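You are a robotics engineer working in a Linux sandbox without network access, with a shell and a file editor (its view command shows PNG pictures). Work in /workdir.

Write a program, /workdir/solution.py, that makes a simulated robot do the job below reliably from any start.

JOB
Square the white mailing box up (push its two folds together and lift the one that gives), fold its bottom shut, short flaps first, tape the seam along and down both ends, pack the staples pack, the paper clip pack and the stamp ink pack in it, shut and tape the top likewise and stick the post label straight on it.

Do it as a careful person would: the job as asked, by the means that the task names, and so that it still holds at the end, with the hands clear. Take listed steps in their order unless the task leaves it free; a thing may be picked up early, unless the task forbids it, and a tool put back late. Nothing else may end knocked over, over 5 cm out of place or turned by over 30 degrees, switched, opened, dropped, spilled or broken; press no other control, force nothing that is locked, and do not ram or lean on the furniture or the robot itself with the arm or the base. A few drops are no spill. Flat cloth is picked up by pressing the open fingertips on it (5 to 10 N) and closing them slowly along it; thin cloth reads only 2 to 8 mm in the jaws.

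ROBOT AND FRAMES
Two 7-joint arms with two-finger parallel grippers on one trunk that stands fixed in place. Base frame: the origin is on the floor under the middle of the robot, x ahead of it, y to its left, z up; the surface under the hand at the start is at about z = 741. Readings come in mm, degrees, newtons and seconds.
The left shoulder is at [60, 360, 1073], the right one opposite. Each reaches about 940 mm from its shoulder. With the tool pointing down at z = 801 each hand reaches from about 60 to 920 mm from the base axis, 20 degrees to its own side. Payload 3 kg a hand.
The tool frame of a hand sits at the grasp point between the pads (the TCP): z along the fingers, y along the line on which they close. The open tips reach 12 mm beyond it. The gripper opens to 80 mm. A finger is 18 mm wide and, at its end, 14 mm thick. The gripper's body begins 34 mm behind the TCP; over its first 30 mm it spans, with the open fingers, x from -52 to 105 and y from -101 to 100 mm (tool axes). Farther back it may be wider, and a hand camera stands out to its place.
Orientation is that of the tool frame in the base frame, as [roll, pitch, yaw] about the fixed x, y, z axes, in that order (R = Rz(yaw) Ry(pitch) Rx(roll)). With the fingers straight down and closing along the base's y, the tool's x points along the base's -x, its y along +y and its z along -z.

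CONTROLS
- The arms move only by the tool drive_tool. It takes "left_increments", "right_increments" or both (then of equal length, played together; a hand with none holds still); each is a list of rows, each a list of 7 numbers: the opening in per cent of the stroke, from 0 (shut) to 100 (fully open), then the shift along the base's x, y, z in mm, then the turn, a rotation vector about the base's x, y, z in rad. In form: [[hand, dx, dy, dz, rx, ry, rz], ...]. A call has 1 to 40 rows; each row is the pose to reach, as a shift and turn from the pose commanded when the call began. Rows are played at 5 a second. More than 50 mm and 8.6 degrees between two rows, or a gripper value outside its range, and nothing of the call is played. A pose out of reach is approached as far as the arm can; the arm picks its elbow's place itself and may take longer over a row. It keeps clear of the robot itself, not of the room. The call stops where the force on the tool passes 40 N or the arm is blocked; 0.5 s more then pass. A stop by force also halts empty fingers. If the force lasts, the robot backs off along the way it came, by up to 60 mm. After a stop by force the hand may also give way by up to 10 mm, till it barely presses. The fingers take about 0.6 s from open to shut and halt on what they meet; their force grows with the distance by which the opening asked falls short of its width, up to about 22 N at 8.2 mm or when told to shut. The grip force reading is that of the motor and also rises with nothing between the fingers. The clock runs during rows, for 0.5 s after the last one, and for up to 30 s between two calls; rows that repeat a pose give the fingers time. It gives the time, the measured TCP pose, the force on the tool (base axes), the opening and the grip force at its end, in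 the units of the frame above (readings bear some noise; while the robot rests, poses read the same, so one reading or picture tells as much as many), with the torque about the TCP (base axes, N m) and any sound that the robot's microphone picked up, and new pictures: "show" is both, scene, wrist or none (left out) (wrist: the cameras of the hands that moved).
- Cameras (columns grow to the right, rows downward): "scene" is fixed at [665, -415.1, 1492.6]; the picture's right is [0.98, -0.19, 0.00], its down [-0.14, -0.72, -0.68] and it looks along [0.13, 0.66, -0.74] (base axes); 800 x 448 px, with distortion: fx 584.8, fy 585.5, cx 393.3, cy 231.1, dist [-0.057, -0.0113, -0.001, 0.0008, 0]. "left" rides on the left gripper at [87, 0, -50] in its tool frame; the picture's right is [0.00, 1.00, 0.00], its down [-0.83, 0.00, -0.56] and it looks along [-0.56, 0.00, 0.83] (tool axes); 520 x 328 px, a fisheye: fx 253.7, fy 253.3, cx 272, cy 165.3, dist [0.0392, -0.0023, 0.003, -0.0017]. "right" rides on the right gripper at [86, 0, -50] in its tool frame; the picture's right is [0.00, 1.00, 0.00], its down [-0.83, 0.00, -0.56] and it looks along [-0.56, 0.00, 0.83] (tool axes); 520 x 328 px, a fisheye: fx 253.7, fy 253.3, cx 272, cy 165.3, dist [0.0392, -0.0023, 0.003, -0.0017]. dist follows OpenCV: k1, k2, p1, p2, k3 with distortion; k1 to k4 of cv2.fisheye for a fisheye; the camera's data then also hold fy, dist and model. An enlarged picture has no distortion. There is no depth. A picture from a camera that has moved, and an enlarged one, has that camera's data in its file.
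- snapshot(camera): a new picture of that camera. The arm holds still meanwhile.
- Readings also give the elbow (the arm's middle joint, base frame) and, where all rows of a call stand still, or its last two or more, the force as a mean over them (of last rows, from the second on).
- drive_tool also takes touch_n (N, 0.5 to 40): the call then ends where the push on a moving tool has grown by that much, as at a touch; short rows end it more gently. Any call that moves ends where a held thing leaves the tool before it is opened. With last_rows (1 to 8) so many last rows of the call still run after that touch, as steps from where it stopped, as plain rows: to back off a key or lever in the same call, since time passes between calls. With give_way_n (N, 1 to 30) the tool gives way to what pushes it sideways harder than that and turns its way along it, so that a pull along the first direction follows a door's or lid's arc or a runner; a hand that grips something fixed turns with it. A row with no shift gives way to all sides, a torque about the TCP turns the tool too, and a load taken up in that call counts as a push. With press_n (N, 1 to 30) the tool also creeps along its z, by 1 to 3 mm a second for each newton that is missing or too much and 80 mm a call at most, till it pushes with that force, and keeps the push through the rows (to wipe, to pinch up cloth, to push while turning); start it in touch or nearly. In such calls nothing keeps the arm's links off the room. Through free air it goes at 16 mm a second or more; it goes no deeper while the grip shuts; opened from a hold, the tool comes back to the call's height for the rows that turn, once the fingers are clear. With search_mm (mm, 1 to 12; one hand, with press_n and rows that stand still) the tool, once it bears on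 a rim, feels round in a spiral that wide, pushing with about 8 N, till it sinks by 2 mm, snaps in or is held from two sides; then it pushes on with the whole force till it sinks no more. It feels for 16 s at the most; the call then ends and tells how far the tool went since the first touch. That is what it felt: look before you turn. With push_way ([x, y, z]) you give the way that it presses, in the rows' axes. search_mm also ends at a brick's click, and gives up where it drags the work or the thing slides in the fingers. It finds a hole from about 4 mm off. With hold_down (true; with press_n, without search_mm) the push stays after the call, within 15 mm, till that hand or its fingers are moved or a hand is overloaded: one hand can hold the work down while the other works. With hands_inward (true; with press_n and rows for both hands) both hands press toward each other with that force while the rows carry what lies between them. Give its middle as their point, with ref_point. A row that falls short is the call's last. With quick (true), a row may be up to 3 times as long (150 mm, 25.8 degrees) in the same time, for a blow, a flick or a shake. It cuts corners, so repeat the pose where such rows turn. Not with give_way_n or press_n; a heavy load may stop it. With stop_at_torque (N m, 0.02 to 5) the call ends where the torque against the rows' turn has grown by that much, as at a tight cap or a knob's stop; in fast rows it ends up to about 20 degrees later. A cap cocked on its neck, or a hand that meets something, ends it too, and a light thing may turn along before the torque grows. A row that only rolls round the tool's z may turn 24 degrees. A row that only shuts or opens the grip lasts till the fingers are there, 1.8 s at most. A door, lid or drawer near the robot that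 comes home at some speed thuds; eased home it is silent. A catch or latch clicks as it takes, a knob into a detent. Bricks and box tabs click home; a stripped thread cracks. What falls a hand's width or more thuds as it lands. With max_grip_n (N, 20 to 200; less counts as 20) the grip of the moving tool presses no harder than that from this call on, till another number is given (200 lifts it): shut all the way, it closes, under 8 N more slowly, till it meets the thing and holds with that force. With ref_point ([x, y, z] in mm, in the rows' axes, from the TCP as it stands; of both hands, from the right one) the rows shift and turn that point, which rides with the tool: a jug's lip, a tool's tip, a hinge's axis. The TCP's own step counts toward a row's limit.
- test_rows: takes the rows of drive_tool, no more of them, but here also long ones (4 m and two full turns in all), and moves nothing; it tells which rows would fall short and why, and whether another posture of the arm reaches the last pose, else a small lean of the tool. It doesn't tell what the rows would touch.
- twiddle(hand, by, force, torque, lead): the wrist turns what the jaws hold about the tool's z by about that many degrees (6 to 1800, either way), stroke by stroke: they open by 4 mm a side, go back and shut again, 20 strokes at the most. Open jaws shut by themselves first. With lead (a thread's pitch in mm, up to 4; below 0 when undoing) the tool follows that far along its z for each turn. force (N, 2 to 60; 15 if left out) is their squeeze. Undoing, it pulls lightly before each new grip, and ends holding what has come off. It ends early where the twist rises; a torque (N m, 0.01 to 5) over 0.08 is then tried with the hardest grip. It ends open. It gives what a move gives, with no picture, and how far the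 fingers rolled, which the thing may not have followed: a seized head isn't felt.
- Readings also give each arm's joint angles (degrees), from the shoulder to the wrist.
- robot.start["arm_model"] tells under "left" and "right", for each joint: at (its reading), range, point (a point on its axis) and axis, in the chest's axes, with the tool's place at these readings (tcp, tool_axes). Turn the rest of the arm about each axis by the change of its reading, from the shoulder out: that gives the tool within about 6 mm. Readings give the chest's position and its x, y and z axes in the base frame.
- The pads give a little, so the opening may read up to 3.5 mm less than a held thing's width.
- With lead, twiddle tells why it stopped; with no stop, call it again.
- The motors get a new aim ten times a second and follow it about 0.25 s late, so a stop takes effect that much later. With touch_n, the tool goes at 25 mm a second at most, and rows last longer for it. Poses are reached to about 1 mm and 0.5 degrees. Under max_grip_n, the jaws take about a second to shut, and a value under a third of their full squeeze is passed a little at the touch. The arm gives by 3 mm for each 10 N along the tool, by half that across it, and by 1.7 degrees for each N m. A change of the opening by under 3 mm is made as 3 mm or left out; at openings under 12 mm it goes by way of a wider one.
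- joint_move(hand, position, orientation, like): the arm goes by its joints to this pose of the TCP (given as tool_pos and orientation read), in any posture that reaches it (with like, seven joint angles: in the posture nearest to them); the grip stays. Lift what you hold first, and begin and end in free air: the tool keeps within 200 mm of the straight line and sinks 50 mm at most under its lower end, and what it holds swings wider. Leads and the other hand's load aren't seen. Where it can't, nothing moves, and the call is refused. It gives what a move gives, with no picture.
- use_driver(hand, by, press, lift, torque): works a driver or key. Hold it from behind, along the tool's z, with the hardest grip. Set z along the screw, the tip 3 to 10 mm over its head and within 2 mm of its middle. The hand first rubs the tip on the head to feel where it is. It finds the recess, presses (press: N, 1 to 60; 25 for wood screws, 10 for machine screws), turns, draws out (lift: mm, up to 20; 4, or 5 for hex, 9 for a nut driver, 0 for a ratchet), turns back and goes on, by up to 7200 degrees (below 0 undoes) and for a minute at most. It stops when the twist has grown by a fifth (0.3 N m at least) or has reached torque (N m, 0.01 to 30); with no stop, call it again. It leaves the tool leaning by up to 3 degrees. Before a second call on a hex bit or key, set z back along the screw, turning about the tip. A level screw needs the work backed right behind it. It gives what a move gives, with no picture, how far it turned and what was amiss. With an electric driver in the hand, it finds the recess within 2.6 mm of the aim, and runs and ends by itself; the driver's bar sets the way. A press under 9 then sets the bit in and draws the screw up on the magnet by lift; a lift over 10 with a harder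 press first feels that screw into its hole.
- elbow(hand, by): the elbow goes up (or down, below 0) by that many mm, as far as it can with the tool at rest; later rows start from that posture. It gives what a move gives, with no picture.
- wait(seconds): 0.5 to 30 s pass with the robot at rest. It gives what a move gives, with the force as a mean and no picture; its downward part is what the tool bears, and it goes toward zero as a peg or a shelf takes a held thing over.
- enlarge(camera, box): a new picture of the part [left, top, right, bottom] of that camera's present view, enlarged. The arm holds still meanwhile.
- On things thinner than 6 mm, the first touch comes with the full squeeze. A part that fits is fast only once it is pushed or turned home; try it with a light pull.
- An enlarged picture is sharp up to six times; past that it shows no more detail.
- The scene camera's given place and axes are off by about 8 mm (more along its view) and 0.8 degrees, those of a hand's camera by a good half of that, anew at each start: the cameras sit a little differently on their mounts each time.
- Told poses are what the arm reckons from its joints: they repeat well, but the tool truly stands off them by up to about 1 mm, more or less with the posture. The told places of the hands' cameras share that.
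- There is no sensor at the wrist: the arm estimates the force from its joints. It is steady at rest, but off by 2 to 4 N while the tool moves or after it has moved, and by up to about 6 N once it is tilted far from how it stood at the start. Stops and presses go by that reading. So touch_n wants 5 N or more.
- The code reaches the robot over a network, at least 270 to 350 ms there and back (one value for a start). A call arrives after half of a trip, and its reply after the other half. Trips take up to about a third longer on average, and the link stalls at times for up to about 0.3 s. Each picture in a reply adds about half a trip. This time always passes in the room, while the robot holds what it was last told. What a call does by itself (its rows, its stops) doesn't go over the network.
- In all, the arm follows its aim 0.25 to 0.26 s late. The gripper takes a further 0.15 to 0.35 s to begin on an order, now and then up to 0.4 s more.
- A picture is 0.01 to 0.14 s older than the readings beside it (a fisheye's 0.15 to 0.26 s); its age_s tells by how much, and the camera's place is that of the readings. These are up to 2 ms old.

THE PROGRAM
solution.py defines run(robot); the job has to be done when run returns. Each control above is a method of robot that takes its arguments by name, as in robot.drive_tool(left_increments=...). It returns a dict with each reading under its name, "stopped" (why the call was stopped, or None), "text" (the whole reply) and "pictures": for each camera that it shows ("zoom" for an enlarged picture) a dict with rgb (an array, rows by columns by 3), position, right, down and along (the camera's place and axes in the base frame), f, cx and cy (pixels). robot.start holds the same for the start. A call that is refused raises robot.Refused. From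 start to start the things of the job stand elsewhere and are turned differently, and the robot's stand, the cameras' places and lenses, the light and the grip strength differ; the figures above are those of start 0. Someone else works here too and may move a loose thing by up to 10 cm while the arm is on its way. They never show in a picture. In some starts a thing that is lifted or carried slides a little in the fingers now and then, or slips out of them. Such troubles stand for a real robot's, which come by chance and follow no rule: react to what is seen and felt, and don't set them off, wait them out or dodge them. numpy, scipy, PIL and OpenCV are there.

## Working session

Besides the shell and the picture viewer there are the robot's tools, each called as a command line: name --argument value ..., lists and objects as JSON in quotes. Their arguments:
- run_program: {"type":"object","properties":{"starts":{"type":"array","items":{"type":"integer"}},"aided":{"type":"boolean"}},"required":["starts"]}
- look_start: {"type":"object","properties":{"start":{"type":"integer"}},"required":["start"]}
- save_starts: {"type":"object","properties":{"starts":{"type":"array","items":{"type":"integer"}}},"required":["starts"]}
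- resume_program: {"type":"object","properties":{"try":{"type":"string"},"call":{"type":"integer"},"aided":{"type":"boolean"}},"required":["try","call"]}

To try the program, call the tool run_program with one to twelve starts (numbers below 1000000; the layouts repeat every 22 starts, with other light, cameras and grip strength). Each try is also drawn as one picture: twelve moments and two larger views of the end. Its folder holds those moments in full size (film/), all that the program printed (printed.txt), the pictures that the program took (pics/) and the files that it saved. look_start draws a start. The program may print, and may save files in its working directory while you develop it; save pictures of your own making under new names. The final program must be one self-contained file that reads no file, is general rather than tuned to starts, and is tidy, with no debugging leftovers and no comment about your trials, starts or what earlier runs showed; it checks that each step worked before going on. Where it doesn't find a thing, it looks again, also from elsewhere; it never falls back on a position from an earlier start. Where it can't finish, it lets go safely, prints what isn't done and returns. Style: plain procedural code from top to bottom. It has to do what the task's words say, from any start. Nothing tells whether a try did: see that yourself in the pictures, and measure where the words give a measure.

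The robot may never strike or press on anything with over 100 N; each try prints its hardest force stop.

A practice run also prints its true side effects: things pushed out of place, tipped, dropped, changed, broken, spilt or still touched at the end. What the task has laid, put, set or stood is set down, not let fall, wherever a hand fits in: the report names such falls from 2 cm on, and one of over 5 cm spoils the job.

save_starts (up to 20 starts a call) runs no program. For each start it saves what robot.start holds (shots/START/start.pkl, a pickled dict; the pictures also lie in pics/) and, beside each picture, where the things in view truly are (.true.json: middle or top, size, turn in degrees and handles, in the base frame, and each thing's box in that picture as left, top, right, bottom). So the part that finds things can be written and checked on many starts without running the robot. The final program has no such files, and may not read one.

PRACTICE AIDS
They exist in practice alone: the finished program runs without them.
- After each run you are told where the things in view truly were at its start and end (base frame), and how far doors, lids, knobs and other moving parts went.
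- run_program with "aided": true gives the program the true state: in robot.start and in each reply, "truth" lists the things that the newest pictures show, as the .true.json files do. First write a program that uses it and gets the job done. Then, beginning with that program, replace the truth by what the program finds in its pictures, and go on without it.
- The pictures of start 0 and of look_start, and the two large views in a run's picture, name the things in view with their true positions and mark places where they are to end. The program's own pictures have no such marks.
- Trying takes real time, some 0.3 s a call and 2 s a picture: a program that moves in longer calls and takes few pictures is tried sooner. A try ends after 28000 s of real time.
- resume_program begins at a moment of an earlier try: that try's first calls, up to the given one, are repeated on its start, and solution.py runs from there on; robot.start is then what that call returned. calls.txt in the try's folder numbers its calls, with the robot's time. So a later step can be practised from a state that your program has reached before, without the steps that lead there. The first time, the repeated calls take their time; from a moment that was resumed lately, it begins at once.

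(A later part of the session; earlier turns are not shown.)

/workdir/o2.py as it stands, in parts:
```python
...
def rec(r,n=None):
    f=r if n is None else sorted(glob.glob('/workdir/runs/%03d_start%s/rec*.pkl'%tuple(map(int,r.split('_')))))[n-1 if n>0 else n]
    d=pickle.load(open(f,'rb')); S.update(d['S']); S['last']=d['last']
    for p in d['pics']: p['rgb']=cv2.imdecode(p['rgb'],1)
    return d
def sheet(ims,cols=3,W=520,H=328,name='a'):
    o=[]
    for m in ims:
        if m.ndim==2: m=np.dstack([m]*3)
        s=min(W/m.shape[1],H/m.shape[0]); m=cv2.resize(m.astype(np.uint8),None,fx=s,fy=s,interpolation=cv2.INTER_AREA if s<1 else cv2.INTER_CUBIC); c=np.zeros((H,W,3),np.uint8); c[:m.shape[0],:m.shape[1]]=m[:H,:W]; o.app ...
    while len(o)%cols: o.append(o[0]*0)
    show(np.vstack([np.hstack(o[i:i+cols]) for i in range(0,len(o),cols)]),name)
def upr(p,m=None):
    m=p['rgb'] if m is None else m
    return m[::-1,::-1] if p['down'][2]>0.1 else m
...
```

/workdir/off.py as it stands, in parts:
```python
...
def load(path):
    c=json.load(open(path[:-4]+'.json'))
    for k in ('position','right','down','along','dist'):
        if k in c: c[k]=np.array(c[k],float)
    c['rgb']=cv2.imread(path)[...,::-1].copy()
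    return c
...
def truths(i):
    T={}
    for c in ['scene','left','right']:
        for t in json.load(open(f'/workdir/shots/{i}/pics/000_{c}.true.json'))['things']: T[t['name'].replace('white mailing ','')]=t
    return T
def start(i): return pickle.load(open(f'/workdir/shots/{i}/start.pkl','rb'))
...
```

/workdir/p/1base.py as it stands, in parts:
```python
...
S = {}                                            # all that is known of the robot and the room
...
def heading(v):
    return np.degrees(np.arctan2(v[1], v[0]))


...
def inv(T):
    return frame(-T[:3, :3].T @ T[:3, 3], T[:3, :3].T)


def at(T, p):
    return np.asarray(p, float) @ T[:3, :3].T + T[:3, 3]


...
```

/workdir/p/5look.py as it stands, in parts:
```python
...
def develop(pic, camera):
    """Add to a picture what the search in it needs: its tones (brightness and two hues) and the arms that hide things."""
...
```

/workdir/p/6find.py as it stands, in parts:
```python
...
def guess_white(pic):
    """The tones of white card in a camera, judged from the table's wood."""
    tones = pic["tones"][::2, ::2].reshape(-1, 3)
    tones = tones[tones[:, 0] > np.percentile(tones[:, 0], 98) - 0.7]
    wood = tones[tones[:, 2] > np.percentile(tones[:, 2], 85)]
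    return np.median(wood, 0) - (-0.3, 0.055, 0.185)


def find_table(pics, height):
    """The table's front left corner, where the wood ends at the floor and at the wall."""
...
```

```bash
cd /workdir && cat p/dev.py p/devtruth.py b.py o2.py
```

```text
# ---- DEV ----
import pickle, base64, zlib, traceback, time
np.set_printoptions(precision=1, suppress=True, linewidth=200)
D = {"calls": 0, "T": {}, "n": 0, "t0": time.time()}
def log(*a, loud=False):
    if loud or D.get("dry"): print(*a)
    with open("log.txt", "a") as f: print(D["calls"], *a, file=f)
def extra(reply):
    return " | ".join(l for l in reply["text"].split("\n") if not l.startswith(("clock", "left_", "right_", "chest")) and "joints allow" not in l and "so far" not in l)
def st(tag="", hands=HANDS):
    r = S["last"]
    print(tag, " ".join("%s %s F%s w%.1f" % (h[0].upper(), np.array(r[h + "_tool_pos"]), force(h), width(h)) for h in hands), extra(r)[:200])
def gs(B):
    G = inv(B) @ measured("right") @ inv(GUN_HOLD); C = inv(B) @ S["aim"]["right"] @ inv(GUN_HOLD)
    print(" gun cmd", C[:3, 3], "is", G[:3, 3], "F", force("right") @ B[:3, :3], "FL", force("left") @ B[:3, :3], "w", width("right"), extra(S["last"])[:50])
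def truth():
    return D["T"]
def take_truth(r):
    for t in r.get("truth") or []:
        D["T"][t["name"].replace("white mailing ", "")] = dict(t, call=D["calls"])
def fresh():
    return {k: t for k, t in D["T"].items() if t["call"] >= D.get("moved", 0)}
def angles():
    return " ".join("%s=%.0f" % ("".join(w[:2] if w in ("back", "bottom") else w[0] for w in k.split()[1:]), t["now"]) for k, t in sorted(fresh().items(), key=lambda k: k[0].split()[2:] + k[0].split()) if "now" in t and abs(t["now"]) > 2.5)
class Logged:
    def __init__(s, robot): s.robot = robot
    def __getattr__(s, k):
        f = getattr(s.robot, k)
        if k in ("start", "Refused"): return f
        def call(**a):
            D["calls"] += 1
            if k not in ("snapshot", "enlarge"): D["moved"] = D["calls"]
            r = f(**a); take_truth(r)
            x = extra(r)
            if k in ("drive_tool", "joint_move") and (r["stopped"] and "touch_n" not in a or "heard" in x and x.replace("rip", "").replace("heard:", "").strip(" ,|")): print("  !", D["calls"], k, x[:220])
            return r
        return call
_begin = begin
def begin(robot):
    _begin(Logged(robot)); take_truth(robot.start)
    if RESUME:
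        s, d = pickle.loads(zlib.decompress(base64.b64decode(RESUME))); S.update(s); D.update(d, t0=time.time())
def dev_skip(i, words):
    if i < D.get("step", 0) or i > LAST: return True
    D["step"] = i
    print("==", i, words, "call", D["calls"], "clock %.0f real %.0f cpu %.0f" % (S["last"]["clock"], time.time() - D["t0"], time.process_time()))
    pickle.dump(({k: v for k, v in S.items() if k not in ("robot", "last")}, D), open("state%d.pkl" % i, "wb"))
def dev_fail():
    print("".join(traceback.format_exc().splitlines(True)[1:-2:1])[-900:]); st("at call %d" % D["calls"]); pictures(["left", "right", "scene"]); print(angles())
def true_pose(name):
    T = fresh(); zt = D["zt"]
    if name == "box":
        if "box" not in T and S["form"]["stance"] == "lying" and "box back wall" in T:
            b = T["box back wall"]; ax = -np.array(b["axis"]); F = frame([*b["centre"][:2], zt], rot(Z, heading(ax)))
            return F @ frame(150 * cos(180 - b["now"]) * Y)
        if "box" not in T: return None
        b = T["box"]; c = np.array(b["centre"]); stance = S["form"]["stance"]
        if stance == "lying": return frame([*c[:2], zt], rot(Z, b["yaw"] + 90))
        n = rot(Z, b["yaw"]) @ Y if stance != "on end" else S["at"]["box"][:3, 1]
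        if stance == "on end":
            ax = [np.array(t["axis"]) for k, t in T.items() if k.endswith("wall") and "axis" in t]
            if ax: n = np.cross(Z, ax[0])
        ref = np.array(T["box back wall"]["centre"]) if "box back wall" in T else S["at"]["box"][:3, 3]
        n = unit(n) * np.sign(n @ (ref - c))
        m = (c + T["box back wall"]["centre"]) / 2 if "box back wall" in T else c + 77 * n
        F = frame([*m[:2], zt], rot(Z, heading(n) + 90))
        return F @ frame(R=rot(Z, 180 * (F[:3, 0] @ S["at"]["box"][:3, 0] < 0)))
    key = {"tape gun": "red tape gun", "label": "post label", "board": "order board"}.get(name, name)
    if key not in T: return None
    t = T[key]; c = t["centre"]
    if name == "tape gun": return frame([*c[:2], zt + 29], rot(Z, t["yaw"])) @ frame((141.5, -50.5, 0))
    if name == "label": return frame([*c[:2], zt + 75], rot(Z, t["yaw"] + 90)) @ frame((-50, 0, 0))
    if name == "board": return frame([*c[:2], zt], rot(Z, t["yaw"] + 90))
    return frame([*c[:2], t["foot_top_z"][0] + 0.3], rot(Z, t["yaw"] + 90 * (name == "paper clip pack")))
def true_form():
    T = fresh(); form = dict(S["form"], upper=list(S["form"]["upper"]))
    if form["stance"] == "lying":
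        for k, s in (("box left wall", 1), ("box right wall", 1), ("box back wall", -1)):
            if k in T: form["shear"] = 90 + s * (T[k]["now"] - 90)
    elif form["stance"] != "on end":
        F = true_pose("box")
        for k, t in T.items():
            if k.endswith("bottom flap" if form["stance"] == "standing" else "top flap") and F is not None:
                form["upper"][int(round(heading(at(inv(F), t["pivot"])) / 90) + 1) % 4] = t["now"]
    return form
def record(kind, name, pics, **more):
    D["n"] += 1
    P = [dict(p, rgb=cv2.imencode(".png", p["rgb"])[1]) for p in pics]
    P = [{k: v for k, v in p.items() if not (isinstance(v, np.ndarray) and v.size > 1e4 and k != "rgb") and k != "maps"} for p in P]
    pickle.dump(dict(kind=kind, name=name, pics=P, S={k: v for k, v in S.items() if k not in ("robot", "last")}, last={k: v for k, v in S["last"].items() if k not in ("pictures", "truth")},
                     T=fresh(), pose=true_pose(name) if name and "zt" in D else None, form=true_form() if "form" in S and "zt" in D else None, step=D.get("step"), call=D["calls"], zt=D.get("zt"), **more), open("rec%03d.pkl" % D["n"], "wb"))
def sync():
    S["aim"] = {h: measured(h) for h in HANDS}; S["grip"] = {h: width(h) for h in HANDS}
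def pictures(cameras):
    return [dict(note(S["robot"].snapshot(camera=c))["pictures"][c], name=c) for c in cameras]
def locate(name, hands, kind="locate"):
    record(kind, name, pictures([*hands, "scene"]))
    F = true_pose(name)
    if F is None: print("  no truth for", name); return True
    print("  %s %s off %s %.1f" % (kind, name, at(inv(S["at"][name]), F[:3, 3])[:2], heading((inv(S["at"][name]) @ F)[:3, 0])), angles() if name == "box" and kind == "locate" else "")
    if name == "box": S["form"] = true_form()
    put(name, F)
    return True
def still_there(name, hands):
    F = S["at"][name]; locate(name, hands, "check")
    return gap(F, S["at"][name])[0] < 12
def survey():
    i = np.argmin([np.linalg.norm(np.array(b) - S["last"]["left_tool_pos"]) for b in BOXES])
    zt = D["zt"] = D["T"]["staples pack"]["foot_top_z"][0] - 8
    Rm = np.array(ROOMS[i]); Rm[2, 3] = zt
    record("start", None, [dict(p, name=c) for c, p in S["robot"].start["pictures"].items()])
    S["form"] = dict(stance="lying", shear=2, upper=[0, 0, 0, 0], lower=0)
    for name in ("table", "room"): put(name, Rm @ frame((530, 555, 0)))
    put("board", Rm @ frame((844, 259, 0)))
    put("box", true_pose("box"))
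    pics = []
    middle = at(S["at"]["box"], -75 * Y)
    for hand in HANDS: park(hand)
    for hand in HANDS:
        pics += pictures([hand])
        for azimuth, far, slope in ((-85, 320, 68), (-30, 270, 50), (20, 330, 50)):
            view(hand, middle + 40 * SIDE[hand] * Y, heading(middle) + azimuth * SIDE[hand], far, slope)
            pics += pictures([hand])
        park(hand)
    record("calib", "box", pics + pictures(["scene"]), all=dict(D["T"]))
    D["moved"] = 0
    for name in ("tape gun", "label", *PACKS): put(name, true_pose(name))
# usage: b.py [final|truth|see] [last=N] [run step]
import sys,glob,re,pickle,base64,zlib,py_compile,os
open('/workdir/solution.py','w').write('def run(robot): print("BUILD FAILED")\n'); a=sys.argv[1:]; mode=a.pop(0); last=99
if a and a[0].startswith('last='): last=int(a.pop(0)[5:])
s="".join(open(f).read() for f in sorted(glob.glob('/workdir/p/[0-9]*.py')) if mode!='truth' or os.path.basename(f)[0] not in '56')
if mode=='final': s="".join(l for l in s.splitlines(True) if not l.rstrip().endswith('# DEV'))
else:
    res=None
    if a:
        d=glob.glob('/workdir/runs/%03d_*'%int(a[0]))[0]; raw=open(d+'/state%s.pkl'%a[1],'rb').read(); res=base64.b64encode(zlib.compress(raw))
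        print("resume",os.path.basename(d),"call",pickle.loads(raw)[1]["calls"])
    dev=open('/workdir/p/dev.py').read()+"RESUME=%r\nLAST=%d\n"%(res,last)
    if mode=='truth':
        exec(open('/workdir/o2.py').read().replace("[0-9]*","[12]*"))
        dev+="ROOMS=%r\nBOXES=%r\n"%(ROOMS,[[float(v) for v in start(i)["left_tool_pos"]] for i in range(22)])+open('/workdir/p/devtruth.py').read()
    k=s.index("STEPS = ["); s=s[:k]+dev+"\n\n"+s[k:]
open('/workdir/solution.py','w').write(s); py_compile.compile('/workdir/solution.py',doraise=True)
import os; os.environ['OMP_NUM_THREADS']='1'; os.environ['OPENBLAS_NUM_THREADS']='1'
import json,glob,pickle,sys,time
for f in sorted(glob.glob("/workdir/p/[0-9]*.py")): exec(compile(open(f).read().split("STEPS = [")[0],f,"exec"))
np.set_printoptions(precision=1, suppress=True, linewidth=200)
_o=open('/workdir/off.py').read(); exec(_o[_o.index('def load'):_o.index("exec(open('/workdir/src/kin")])
_dv=open('/workdir/src/dev.py').read(); exec(_dv[_dv.index('ROOMS='):_dv.index('def solid')])
_d=start(9); S.update(model=_d['arm_model'],chest=_d['chest position'],solids={},load={},grip={'left':60,'right':60},last=dict(_d))
def devroom(i):
    Rm=S["room"]=np.array(ROOMS[i])
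    S["solids"]={"table":[block(Rm,[530,-640,-40],[1300,555,0])],"wall":[block(Rm,[-900,540,-800],[1500,900,1500])]}
    return Rm
def rec(r,n=None):
    f=r if n is None else sorted(glob.glob('/workdir/runs/%03d_start%s/rec*.pkl'%tuple(map(int,r.split('_')))))[n-1 if n>0 else n]
    d=pickle.load(open(f,'rb')); S.update(d['S']); S['last']=d['last']
    for p in d['pics']: p['rgb']=cv2.imdecode(p['rgb'],1)
    return d
def sheet(ims,cols=3,W=520,H=328,name='a'):
    o=[]
    for m in ims:
        if m.ndim==2: m=np.dstack([m]*3)
        s=min(W/m.shape[1],H/m.shape[0]); m=cv2.resize(m.astype(np.uint8),None,fx=s,fy=s,interpolation=cv2.INTER_AREA if s<1 else cv2.INTER_CUBIC); c=np.zeros((H,W,3),np.uint8); c[:m.shape[0],:m.shape[1]]=m[:H,:W]; o.append(c)
    while len(o)%cols: o.append(o[0]*0)
    show(np.vstack([np.hstack(o[i:i+cols]) for i in range(0,len(o),cols)]),name)
def upr(p,m=None):
    m=p['rgb'] if m is None else m
    return m[::-1,::-1] if p['down'][2]>0.1 else m
def dev(d):
    S.setdefault('mount',{c:np.zeros(6) for c in ('left','right','scene')}); out=[]
    for p in d['pics']:
        for k in ('position','right','down','along'): p[k]=np.array(p[k],float)
        p.setdefault('model','plain'); q=develop(p,p['name'])
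        if d['kind']=='calib' and p['name']!='scene' and 'arms' not in p:
            M=inv(frame((87,0,-50),np.column_stack([Y,(-.83,0,-.56),(-.56,0,.83)]))); b=hand_balls(80)[-4:]; q['arms']=np.c_[at(q['told']@M,b[:,:3]),b[:,3]+3]
        if 'arms' in p: q['arms']=p['arms']
        out.append(q)
    return out
def overlay(p,blocks,others=[],s=2,sp=4,crop=True,hidden=False):
    m=cv2.resize(p['rgb'],None,fx=s,fy=s,interpolation=cv2.INTER_CUBIC); P,Dn=marked(outline(blocks,sp),blocks); v=in_view(p,P,blocks+others)
    if v.any():
        uv,ac,ch=edge_profiles(p,P[v],Dn[v],3); off,cl=peaks(ch); g=(cl*np.exp(-(off/1.5)**2)).max(1); uv=((uv+.5)*s-.5).round().astype(int)
        for (x,y),k in zip(uv,g): m[y:y+1+(s>1),x:x+1+(s>1)]=(0,255,0) if k>.4 else (255,0,255)
        if crop: lo=np.maximum(uv.min(0)-25,0); hi=uv.max(0)+25; m=m[lo[1]:hi[1],lo[0]:hi[0]]
    return upr(p,m).copy()
_dv=open('/workdir/p/dev.py').read(); exec(_dv[_dv.index('def true_pose'):_dv.index('def record')]); D={}
def fresh(): return D['T']
def tp(d,name=None):
    D.update(T=d.get('all') or d['T'],zt=d['zt']); return true_pose(name or d['name'])
def recs(runs,sel=lambda d:True):
    M=pickle.load(open('/workdir/mounts.pkl','rb'))
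    for r in runs:
        for f in sorted(glob.glob('/workdir/runs/%03d_start%s/rec*.pkl'%(int(r.split('_')[0]),(r.split('_')+['*'])[1]))):
            d=pickle.load(open(f,'rb'))
            if not sel(d): continue
            d=rec(f); k=f.split('start')[1].split('/')[0]; d['id']="%d_%s %s"%(int(f.split('/')[-2][:3]),k,int(f[-7:-4]))
            if 'mount' not in d['S']: S['mount'],S['white']=M[k]
            yield d,dev(d)
```

```bash
cd /workdir && cat cal.py dry.py ev.py tile.py; ls runs | tail -8; nproc; free -g
```

```text
exec(open('o2.py').read())
M={}
for r in sorted(glob.glob('runs/*/rec002.pkl')):
    d=rec(r)
    if d['kind']!='calib' or 'mount' in d['S']: continue
    S['mount']={c:np.zeros(6) for c in ('left','right','scene')}; pics=dev(d); F=tp(d); B=shape('box')
    def model(x):
        G=F@frame(x[:3],rot(Z,x[3])); return [(G@T,h) for T,h in B],dict(zip(('left','right','scene'),x[4:].reshape(3,6)))
    x,m,sd=fit(model,np.zeros(22),[30,30,.01,10]+([4.5]*3+[.3]*3)*2+[8,8,15,.6,.6,.6],pics,[],(12,12,8,5,3,2,2))
    G=F@frame(x[:3],rot(Z,x[3])); P=at(G,[(a,b,10) for a in range(-100,101,20) for b in range(-240,100,20)]); W={}
    for c in S['mount']: W[c]=np.median(np.vstack([sample(p['tones'],project(p,P)[None])[0][in_view(p,P,[])] for p in pics if p['name']==c]),0)
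    M[r.split('start')[1].split('/')[0]]=model(x)[1],W; print(r,x[:4],[list(w.round(2)) for w in map(np.float64,W.values())].__repr__().replace('np.float64',''))
pickle.dump(M,open('mounts.pkl','wb'))
import os; os.environ['OMP_NUM_THREADS']='1'; os.environ['OPENBLAS_NUM_THREADS']='1'
import sys,io,contextlib,json,glob
exec(compile(open('/workdir/solution.py').read(),'/workdir/solution.py','exec'))
_o=open('/workdir/off.py').read(); exec(_o[_o.index('def truths'):_o.index("exec(open('/workdir/src/kin")])
from multiprocessing import Pool
class Fake:
    class Refused(Exception): pass
    def __init__(s,i):
        s.start=start(i); T=truths(i); s.worst={}
        for k in ("red tape gun","post label"):
            if k not in T:
                t=dict(truths(9)[k]); M=np.array(ROOMS[i])@inv(np.array(ROOMS[9])); T[k]=dict(t,centre=at(M,t["centre"]),yaw=t["yaw"]+heading(M[:3,0]))
        s.start["truth"]=list(T.values()); s.r={k:v for k,v in s.start.items() if k not in("truth",)}; s.r["text"]="snap"
    def set(s,h,q):
        T=chain(h,q)[0][0]; s.r.update({h+"_joint angles":q,h+"_tool_pos":T[:3,3],h+"_orientation":Rotation.from_matrix(T[:3,:3]).as_euler("xyz",degrees=True)})
    def joint_move(s,hand,like,**k): s.set(hand,np.array(like)); s.r["stopped"]=None; return dict(s.r)
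    def drive_tool(s,**k):
        s.r["text"]="snap"; s.r["stopped"]=None
        hs=[h for h in HANDS if h+"_increments" in k]
        for j in range(len(k[hs[0]+"_increments"])):
            for h in hs:
                row=k[h+"_increments"][j]; A=S["aim"][h]; T=frame(A[:3,3]+row[1:4],Rotation.from_rotvec(row[4:]).as_matrix()@A[:3,:3])
                if "touch_n" in k and T[2,3]<D["zt"]+12: s.r["stopped"]="touch"; return dict(s.r)
                q,m=solve(h,T,s.r[h+"_joint angles"],3); s.set(h,q[0])
                if m[0]>3: s.r["text"]="out of reach"
            if j%3==0:
                (P,r),(P2,r2)=[balls(h,s.r[h+"_joint angles"]) for h in HANDS]
                M=cdist(P[0],P2[0])-r2-r[:,None]; W=[(M.min(),"arms%d,%d"%np.unravel_index(M.argmin(),M.shape))]+[((distance(p[0],b)-rr).min(),n[:7]) for p,rr in((P,r),(P2,r2)) for n,b in S["solids"].items() if n=="room" or (n in("tape gun","label","staples pack","stamp ink pack") and D["step"] not in (6,10,11,12,16,17))]
                for d,n in W:
                    if d<-4.5*(n[:4]=="arms"):
                        fs=[f for f in traceback.extract_stack() if f.filename.endswith("solution.py") and f.name not in("call","move","go","run","grip")]
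                        key="%d %s"%(D["step"],n); v=(round(d),"%d%s"%(fs[0].lineno,"".join("/"+f.name[:6] for f in fs[1:]))); s.worst[key]=min(s.worst.get(key,v),v)
        return dict(s.r)
    def wait(s,**k): return dict(s.r)
    def snapshot(s,**k): return dict(s.r)
def record(*a,**k): pass
def locate(*a): return True
def still_there(*a): return True
_grip=grip
def grip(h,mm):
    _grip(h,mm); return mm+4 if mm else 22
def f(i):
    os.chdir('/tmp'); S.clear(); D.clear(); D.update(dry=1,calls=0,T={},n=0,t0=time.time()); o=io.StringIO(); R=Fake(i); t=time.time()
    with contextlib.redirect_stdout(o):
        try: run(R)
        except Exception: print("Stopped crash",traceback.format_exc()[-700:].replace("\n"," "))
    o=o.getvalue(); open('/tmp/dry%d.txt'%i,'w').write(o); L=o.split("\n")
    rooms=[int(l.split()[-1]) for l in L if l.startswith("travel")]
    return "%2d step %d room %d %s %s"%(i,D["step"],min(rooms),R.worst,[l for l in L if l.startswith("Stopped")])
if __name__=="__main__":
    for s in Pool(2).imap(f,[int(a) for a in sys.argv[1:]] or range(22)): print(s,flush=True)
exec(open('o2.py').read())
for d,pics in recs(sys.argv[1:],lambda d:d['kind'] in('locate','check')):
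    n=d['name']; G=tp(d); t=time.time()
    m,F,form=search(n,pics[:-1])
    e=inv(G)@F if G is not None else np.eye(4)*np.nan
    print(d['id'],d['step'],d['kind'][0],n[:5],"%.2f"%m,np.r_[e[:2,3],heading(e[:,0])],(np.r_[form['shear'],form['upper']]-np.r_[d['form']['shear'],d['form']['upper']]).round().astype(int) if n=='box' else '',"%.1fs"%(time.time()-t))
import sys,glob,cv2,numpy as np,os
# usage: tile.py [-r run[_start]] [-c cols] [-w width] patterns...
a=sys.argv[1:]; run=sorted(glob.glob('/workdir/runs/*'),key=lambda p:int(os.path.basename(p).split('_')[0]))[-1]; cols=2; W=800; out='a'
while a and a[0] in('-r','-c','-w','-o'):
    if a[0]=='-r': k=a[1].split('_'); run=glob.glob('/workdir/runs/%03d_start%s'%(int(k[0]),k[1] if k[1:] else '*'))[0]
    if a[0]=='-c': cols=int(a[1])
    if a[0]=='-w': W=int(a[1])
    if a[0]=='-o': out=a[1]
    a=a[2:]
fs=[]
for p in a or ['*']:
    if p=='film': fs+=sorted(glob.glob(run+'/film/*.png'))
    elif p.startswith('/'): fs+=sorted(glob.glob(run+p))
    elif ':' in p:
        lo,hi=p.split(':'); fs+=[f for f in sorted(glob.glob(run+'/pics/*.png'),key=lambda f:int(os.path.basename(f).split('_')[0]))][int(lo) if lo else None:int(hi) if hi else None]
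    else: fs+=[f for f in sorted(glob.glob(run+'/pics/*'+p+'*.png')) if '/000_' not in f]
m0=cv2.imread(fs[0]); H=int(W*m0.shape[0]/m0.shape[1]); ims=[]
for f in fs:
    m=cv2.imread(f); J=f[:-4]+".json"; m=m[::-1,::-1] if os.path.exists(J) and __import__("json").load(open(J))["down"][2]>0.3 else m; s=min(W/m.shape[1],H/m.shape[0]); m=cv2.resize(m,None,fx=s,fy=s,interpolation=cv2.INTER_AREA if s<1 else cv2.INTER_CUBIC)
    c=np.zeros((H,W,3),np.uint8); c[:m.shape[0],:m.shape[1]]=m[:H,:W]; c=(255*(c/255.)**0.8).astype(np.uint8); cv2.putText(c,os.path.basename(f)[:-4],(4,16),0,0.5,(0,255,255),1); ims.append(c)
while len(ims)%cols: ims.append(ims[0]*0)
cv2.imwrite('/workdir/v/%s.png'%out,np.vstack([np.hstack(ims[i:i+cols]) for i in range(0,len(ims),cols)])); print(run,len(fs))
056_start9
057_start9
058_start9
059_start0
059_start13
059_start4
059_start7
060_start7
2
               total        used        free      shared  buff/cache   available
Mem:               3           0           3           0           0           3
Swap:              0           0           0
```

View /workdir/start0/pics/000_scene.png

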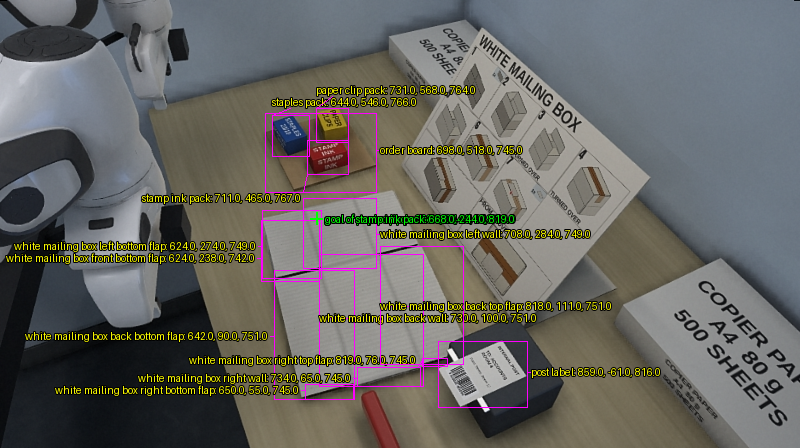

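```bash
cd /workdir && cat > t.py <<'E'
exec(open('o2.py').read())
old=pickle.load(open('tables.pkl','rb')); new={}
print([k for k in start(0).keys()], list(start(0)['pictures']['scene'].keys()))
for i in range(22):
    d=start(i); S.update(last=d,grip={'left':80,'right':80},mount={c:np.zeros(6) for c in ('left','right','scene')},at={},solids={},model=d['arm_model'],chest=d['chest position'])
    pics=[develop(p,c) for c,p in d['pictures'].items()]
    S['white']={p['name']:guess_white(p) for p in pics}
    t=time.time(); F,w=find_table(pics,741); new[i]=F
    e=inv(old[i])@F; T=truths(i); b=at(inv(F),T['order board']['centre']) if 'order board' in T else None
    print(i,"%.0f"%w,e[:2,3],"%.1f"%heading(e[:,0]),b,F[:2,3],"%.0f"%heading(F[:,0]),"%.1fs"%(time.time()-t))
pickle.dump(new,open('tables2.pkl','wb'))
E
python3 t.py
```

```text
['stopped', 'text', 'clock', 'left_tool_pos', 'left_orientation', 'left_wrist_force', 'left_ft_torque', 'left_gripper_width', 'left_finger_force', 'left_joint angles', 'left_elbow', 'right_tool_pos', 'right_orientation', 'right_wrist_force', 'right_ft_torque', 'right_gripper_width', 'right_finger_force', 'right_joint angles', 'right_elbow', 'chest position', 'chest axes', 'pictures', 'arm_model'] ['position', 'right', 'down', 'along', 'f', 'cx', 'cy', 'fy', 'dist', 'model', 'age_s', 'rgb']
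0 48 [-0.8 -9.9] -0.3 [ 300.4 -282.7    4. ] [338.5 720.3] 14 0.5s
1 37 [0.1 5.1] -0.2 None [601.2 411. ] -12 0.4s
2 37 [-5.1  8.7] 0.2 [ 304.8 -294.8   -6. ] [425.  593.7] 8 0.4s
3 48 [-2.3  6.9] 0.1 None [612.2 444.8] -11 0.4s
4 40 [0.6 4.3] -0.0 [ 298.8 -290.7    1. ] [547.2 551.8] -0 0.4s
5 43 [ 3.2 -4.3] -0.4 None [511.3 543.9] 2 0.4s
6 35 [-1.6 -9.9] 0.2 None [538.4 487.8] -3 0.4s
7 29 [-0.4  8.3] -0.1 [ 300.6 -257.7   13. ] [633.8 412.6] -14 0.4s
8 39 [2.5 3.2] -1.1 None [440.8 672.8] 10 0.4s
9 37 [ 0.9 17.1] -0.4 [ 302.6 -291.1    2. ] [518.9 568.4] 1 0.4s
10 34 [ 3.7 -5.8] -0.4 [ 298.5 -233.9   -2. ] [364.  733.8] 12 0.4s
11 41 [ 3.2 -7.1] -0.3 [ 300.6 -281.8    1. ] [630.7 436.9] -11 0.4s
12 23 [48.2 18.6] -1.1 [ 303.7 -299.7   11. ] [503.1 576.1] 2 0.4s
13 50 [-0.3 -0.8] -0.1 None [618.5 419.7] -11 0.4s
14 36 [  9.6 -13.4] -0.5 None [578.  509.4] -4 0.4s
15 42 [10.5 25.5] -0.2 [ 286.8 -288.9   10. ] [595.4 463.8] -9 0.4s
16 38 [ -3.9 -11.6] -0.5 None [388.9 646.3] 14 0.5s
17 38 [ 0.7 -9. ] 0.1 [ 294.7 -232.2    5. ] [602.  439.4] -11 0.4s
18 26 [ -2.6 -25.6] -0.2 None [597.8 435.2] -9 0.4s
19 37 [-3.4  0.7] -0.6 [ 306.6 -283.1    2. ] [539.2 482.7] -5 0.5s
20 27 [-1.3 -2.1] -0.4 [ 305.5 -289.7    3. ] [560.7 481.6] -6 0.4s
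21 36 [ 4.4 -4.5] -0.3 [ 294.8 -251.6    4. ] [551.4 508.2] -3 0.4s
```

```bash
cd /workdir && grep -h felt runs/059*/printed.txt; grep -il goal shots/*/pics/*.json start0/pics/*.json | head -3; ls runs/059_start13/pics | tail -32 | tr '\n' ' '; python3 - <<'E'
exec(open('o2.py').read())
fs=sorted(glob.glob('runs/059_start13/pics/*.png'),key=lambda f:int(os.path.basename(f).split('_')[0]))
print(len(fs))
d=rec('59_13',-1); ims=[upr(p) for p in d['pics']]
for n in range(1,70):
    try: e=rec('59_13',n)
    except: break
    if e['step']==13 and e['kind']=='check': ims+=[upr(p) for p in e['pics']]
sheet(ims)
E
```

```text
felt [np.float64(-0.20000000000004547), np.float64(0.2999999999999545)]
felt [np.float64(0.20000000000004547), np.float64(0.7000000000000455)]
felt [np.float64(0.7000000000000455), np.float64(0.8999999999999773)]
felt [np.float64(-0.2999999999999545), np.float64(-0.20000000000004547)]
610_left.json 610_left.png 611_scene.json 611_scene.png 655_left.json 655_left.png 656_right.json 656_right.png 657_scene.json 657_scene.png 662_right.json 662_right.png 663_scene.json 663_scene.png 667_right.json 667_right.png 668_scene.json 668_scene.png 673_right.json 673_right.png 676_right.json 676_right.png 681_right.json 681_right.png 682_scene.json 682_scene.png 701_left.json 701_left.png 702_right.json 702_right.png 703_scene.json 703_scene.png 152
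```

View /workdir/v/a.png

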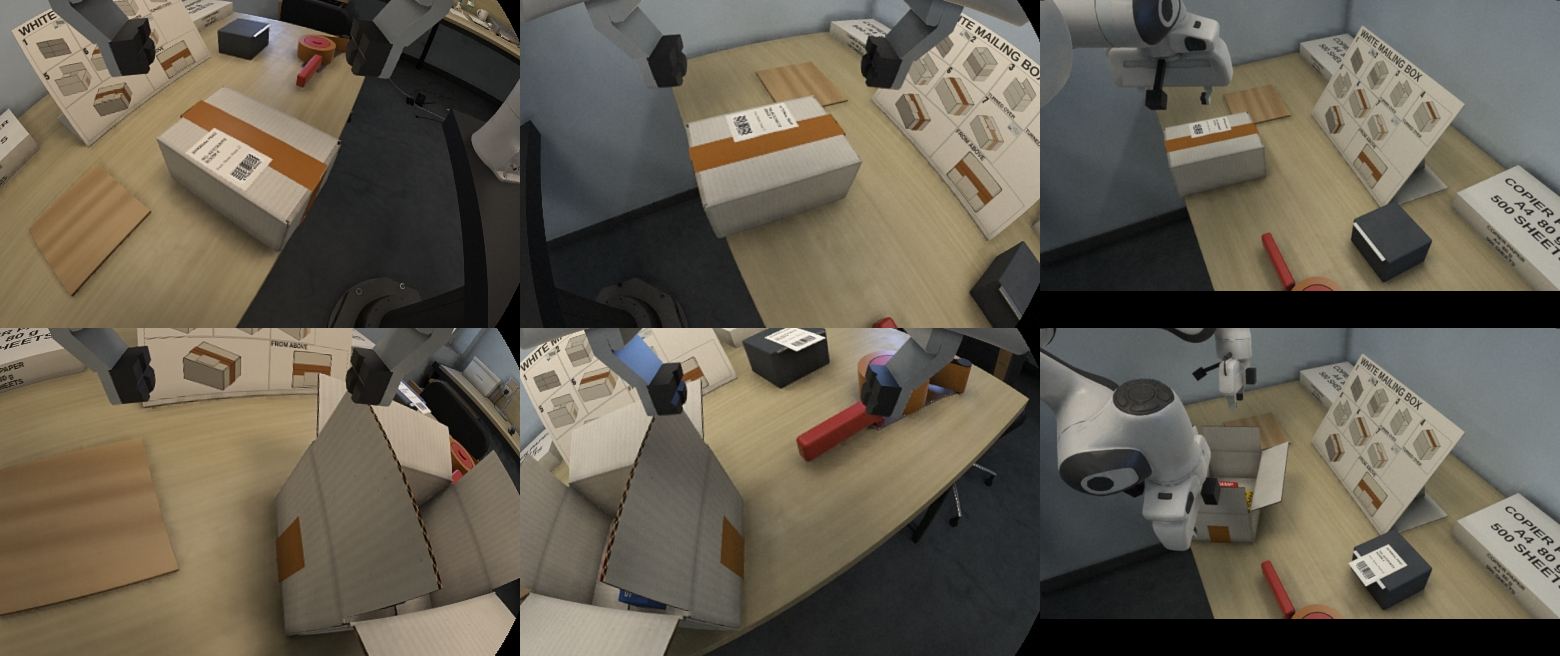

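```bash
cd /workdir && grep -E "^==" runs/059_start13/printed.txt | cut -c1-90; ls runs/059_start13/pics | grep png | sed 's/.png//' | awk -F_ '$1>340 && $1<490' | tr '\n' ' '
```

```text
== 0 look round call 0 clock 0 real 0 cpu 0
== 1 square the box call 33 clock 46 real 30 cpu 1
== 2 stand it bottom up call 107 clock 191 real 158 cpu 6
== 3 fold the bottom's short flaps call 138 clock 247 real 201 cpu 10
== 4 turn it for taping call 160 clock 293 real 239 cpu 11
== 5 fold the bottom's long flaps call 180 clock 328 real 270 cpu 16
== 6 tape the bottom call 207 clock 399 real 326 cpu 17
== 7 turn it over call 278 clock 527 real 464 cpu 19
== 8 spread the top's long flaps call 342 clock 632 real 538 cpu 24
== 9 turn it for packing call 364 clock 671 real 565 cpu 24
== 10 pack the staples pack call 387 clock 710 real 597 cpu 28
== 11 pack the paper clip pack call 420 clock 759 real 649 cpu 30
== 12 pack the stamp ink pack call 447 clock 802 real 688 cpu 32
== 13 fold the top's short flaps call 474 clock 844 real 724 cpu 34
== 14 turn it back for taping call 496 clock 891 real 768 cpu 35
== 15 fold the top's long flaps call 518 clock 930 real 807 cpu 39
== 16 tape the top call 546 clock 1006 real 882 cpu 40
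== 17 stick the label on call 618 clock 1140 real 1049 cpu 42
344_left 345_right 346_scene 358_left 359_right 360_scene 377_left 378_right 379_scene 386_left 387_right 388_scene 399_left 400_right 401_scene 408_right 409_scene 420_left 421_right 422_scene 427_left 428_scene 432_left 433_scene 448_left 449_scene 451_left 457_left 462_left 463_scene 466_left 467_scene 475_left 476_scene 478_left 484_left 488_left 489_scene 
```

```bash
cd /workdir && python3 tile.py -r 59_13 -c 4 -w 400 432_left 448_left 451_left 457_left 466_left 475_left 478_left 484_left $(ls runs/059_start13/pics | grep left.png | sed 's/.png//' | awk -F_ '$1>490 && $1<515')
```

```text
/workdir/runs/059_start13 12
```

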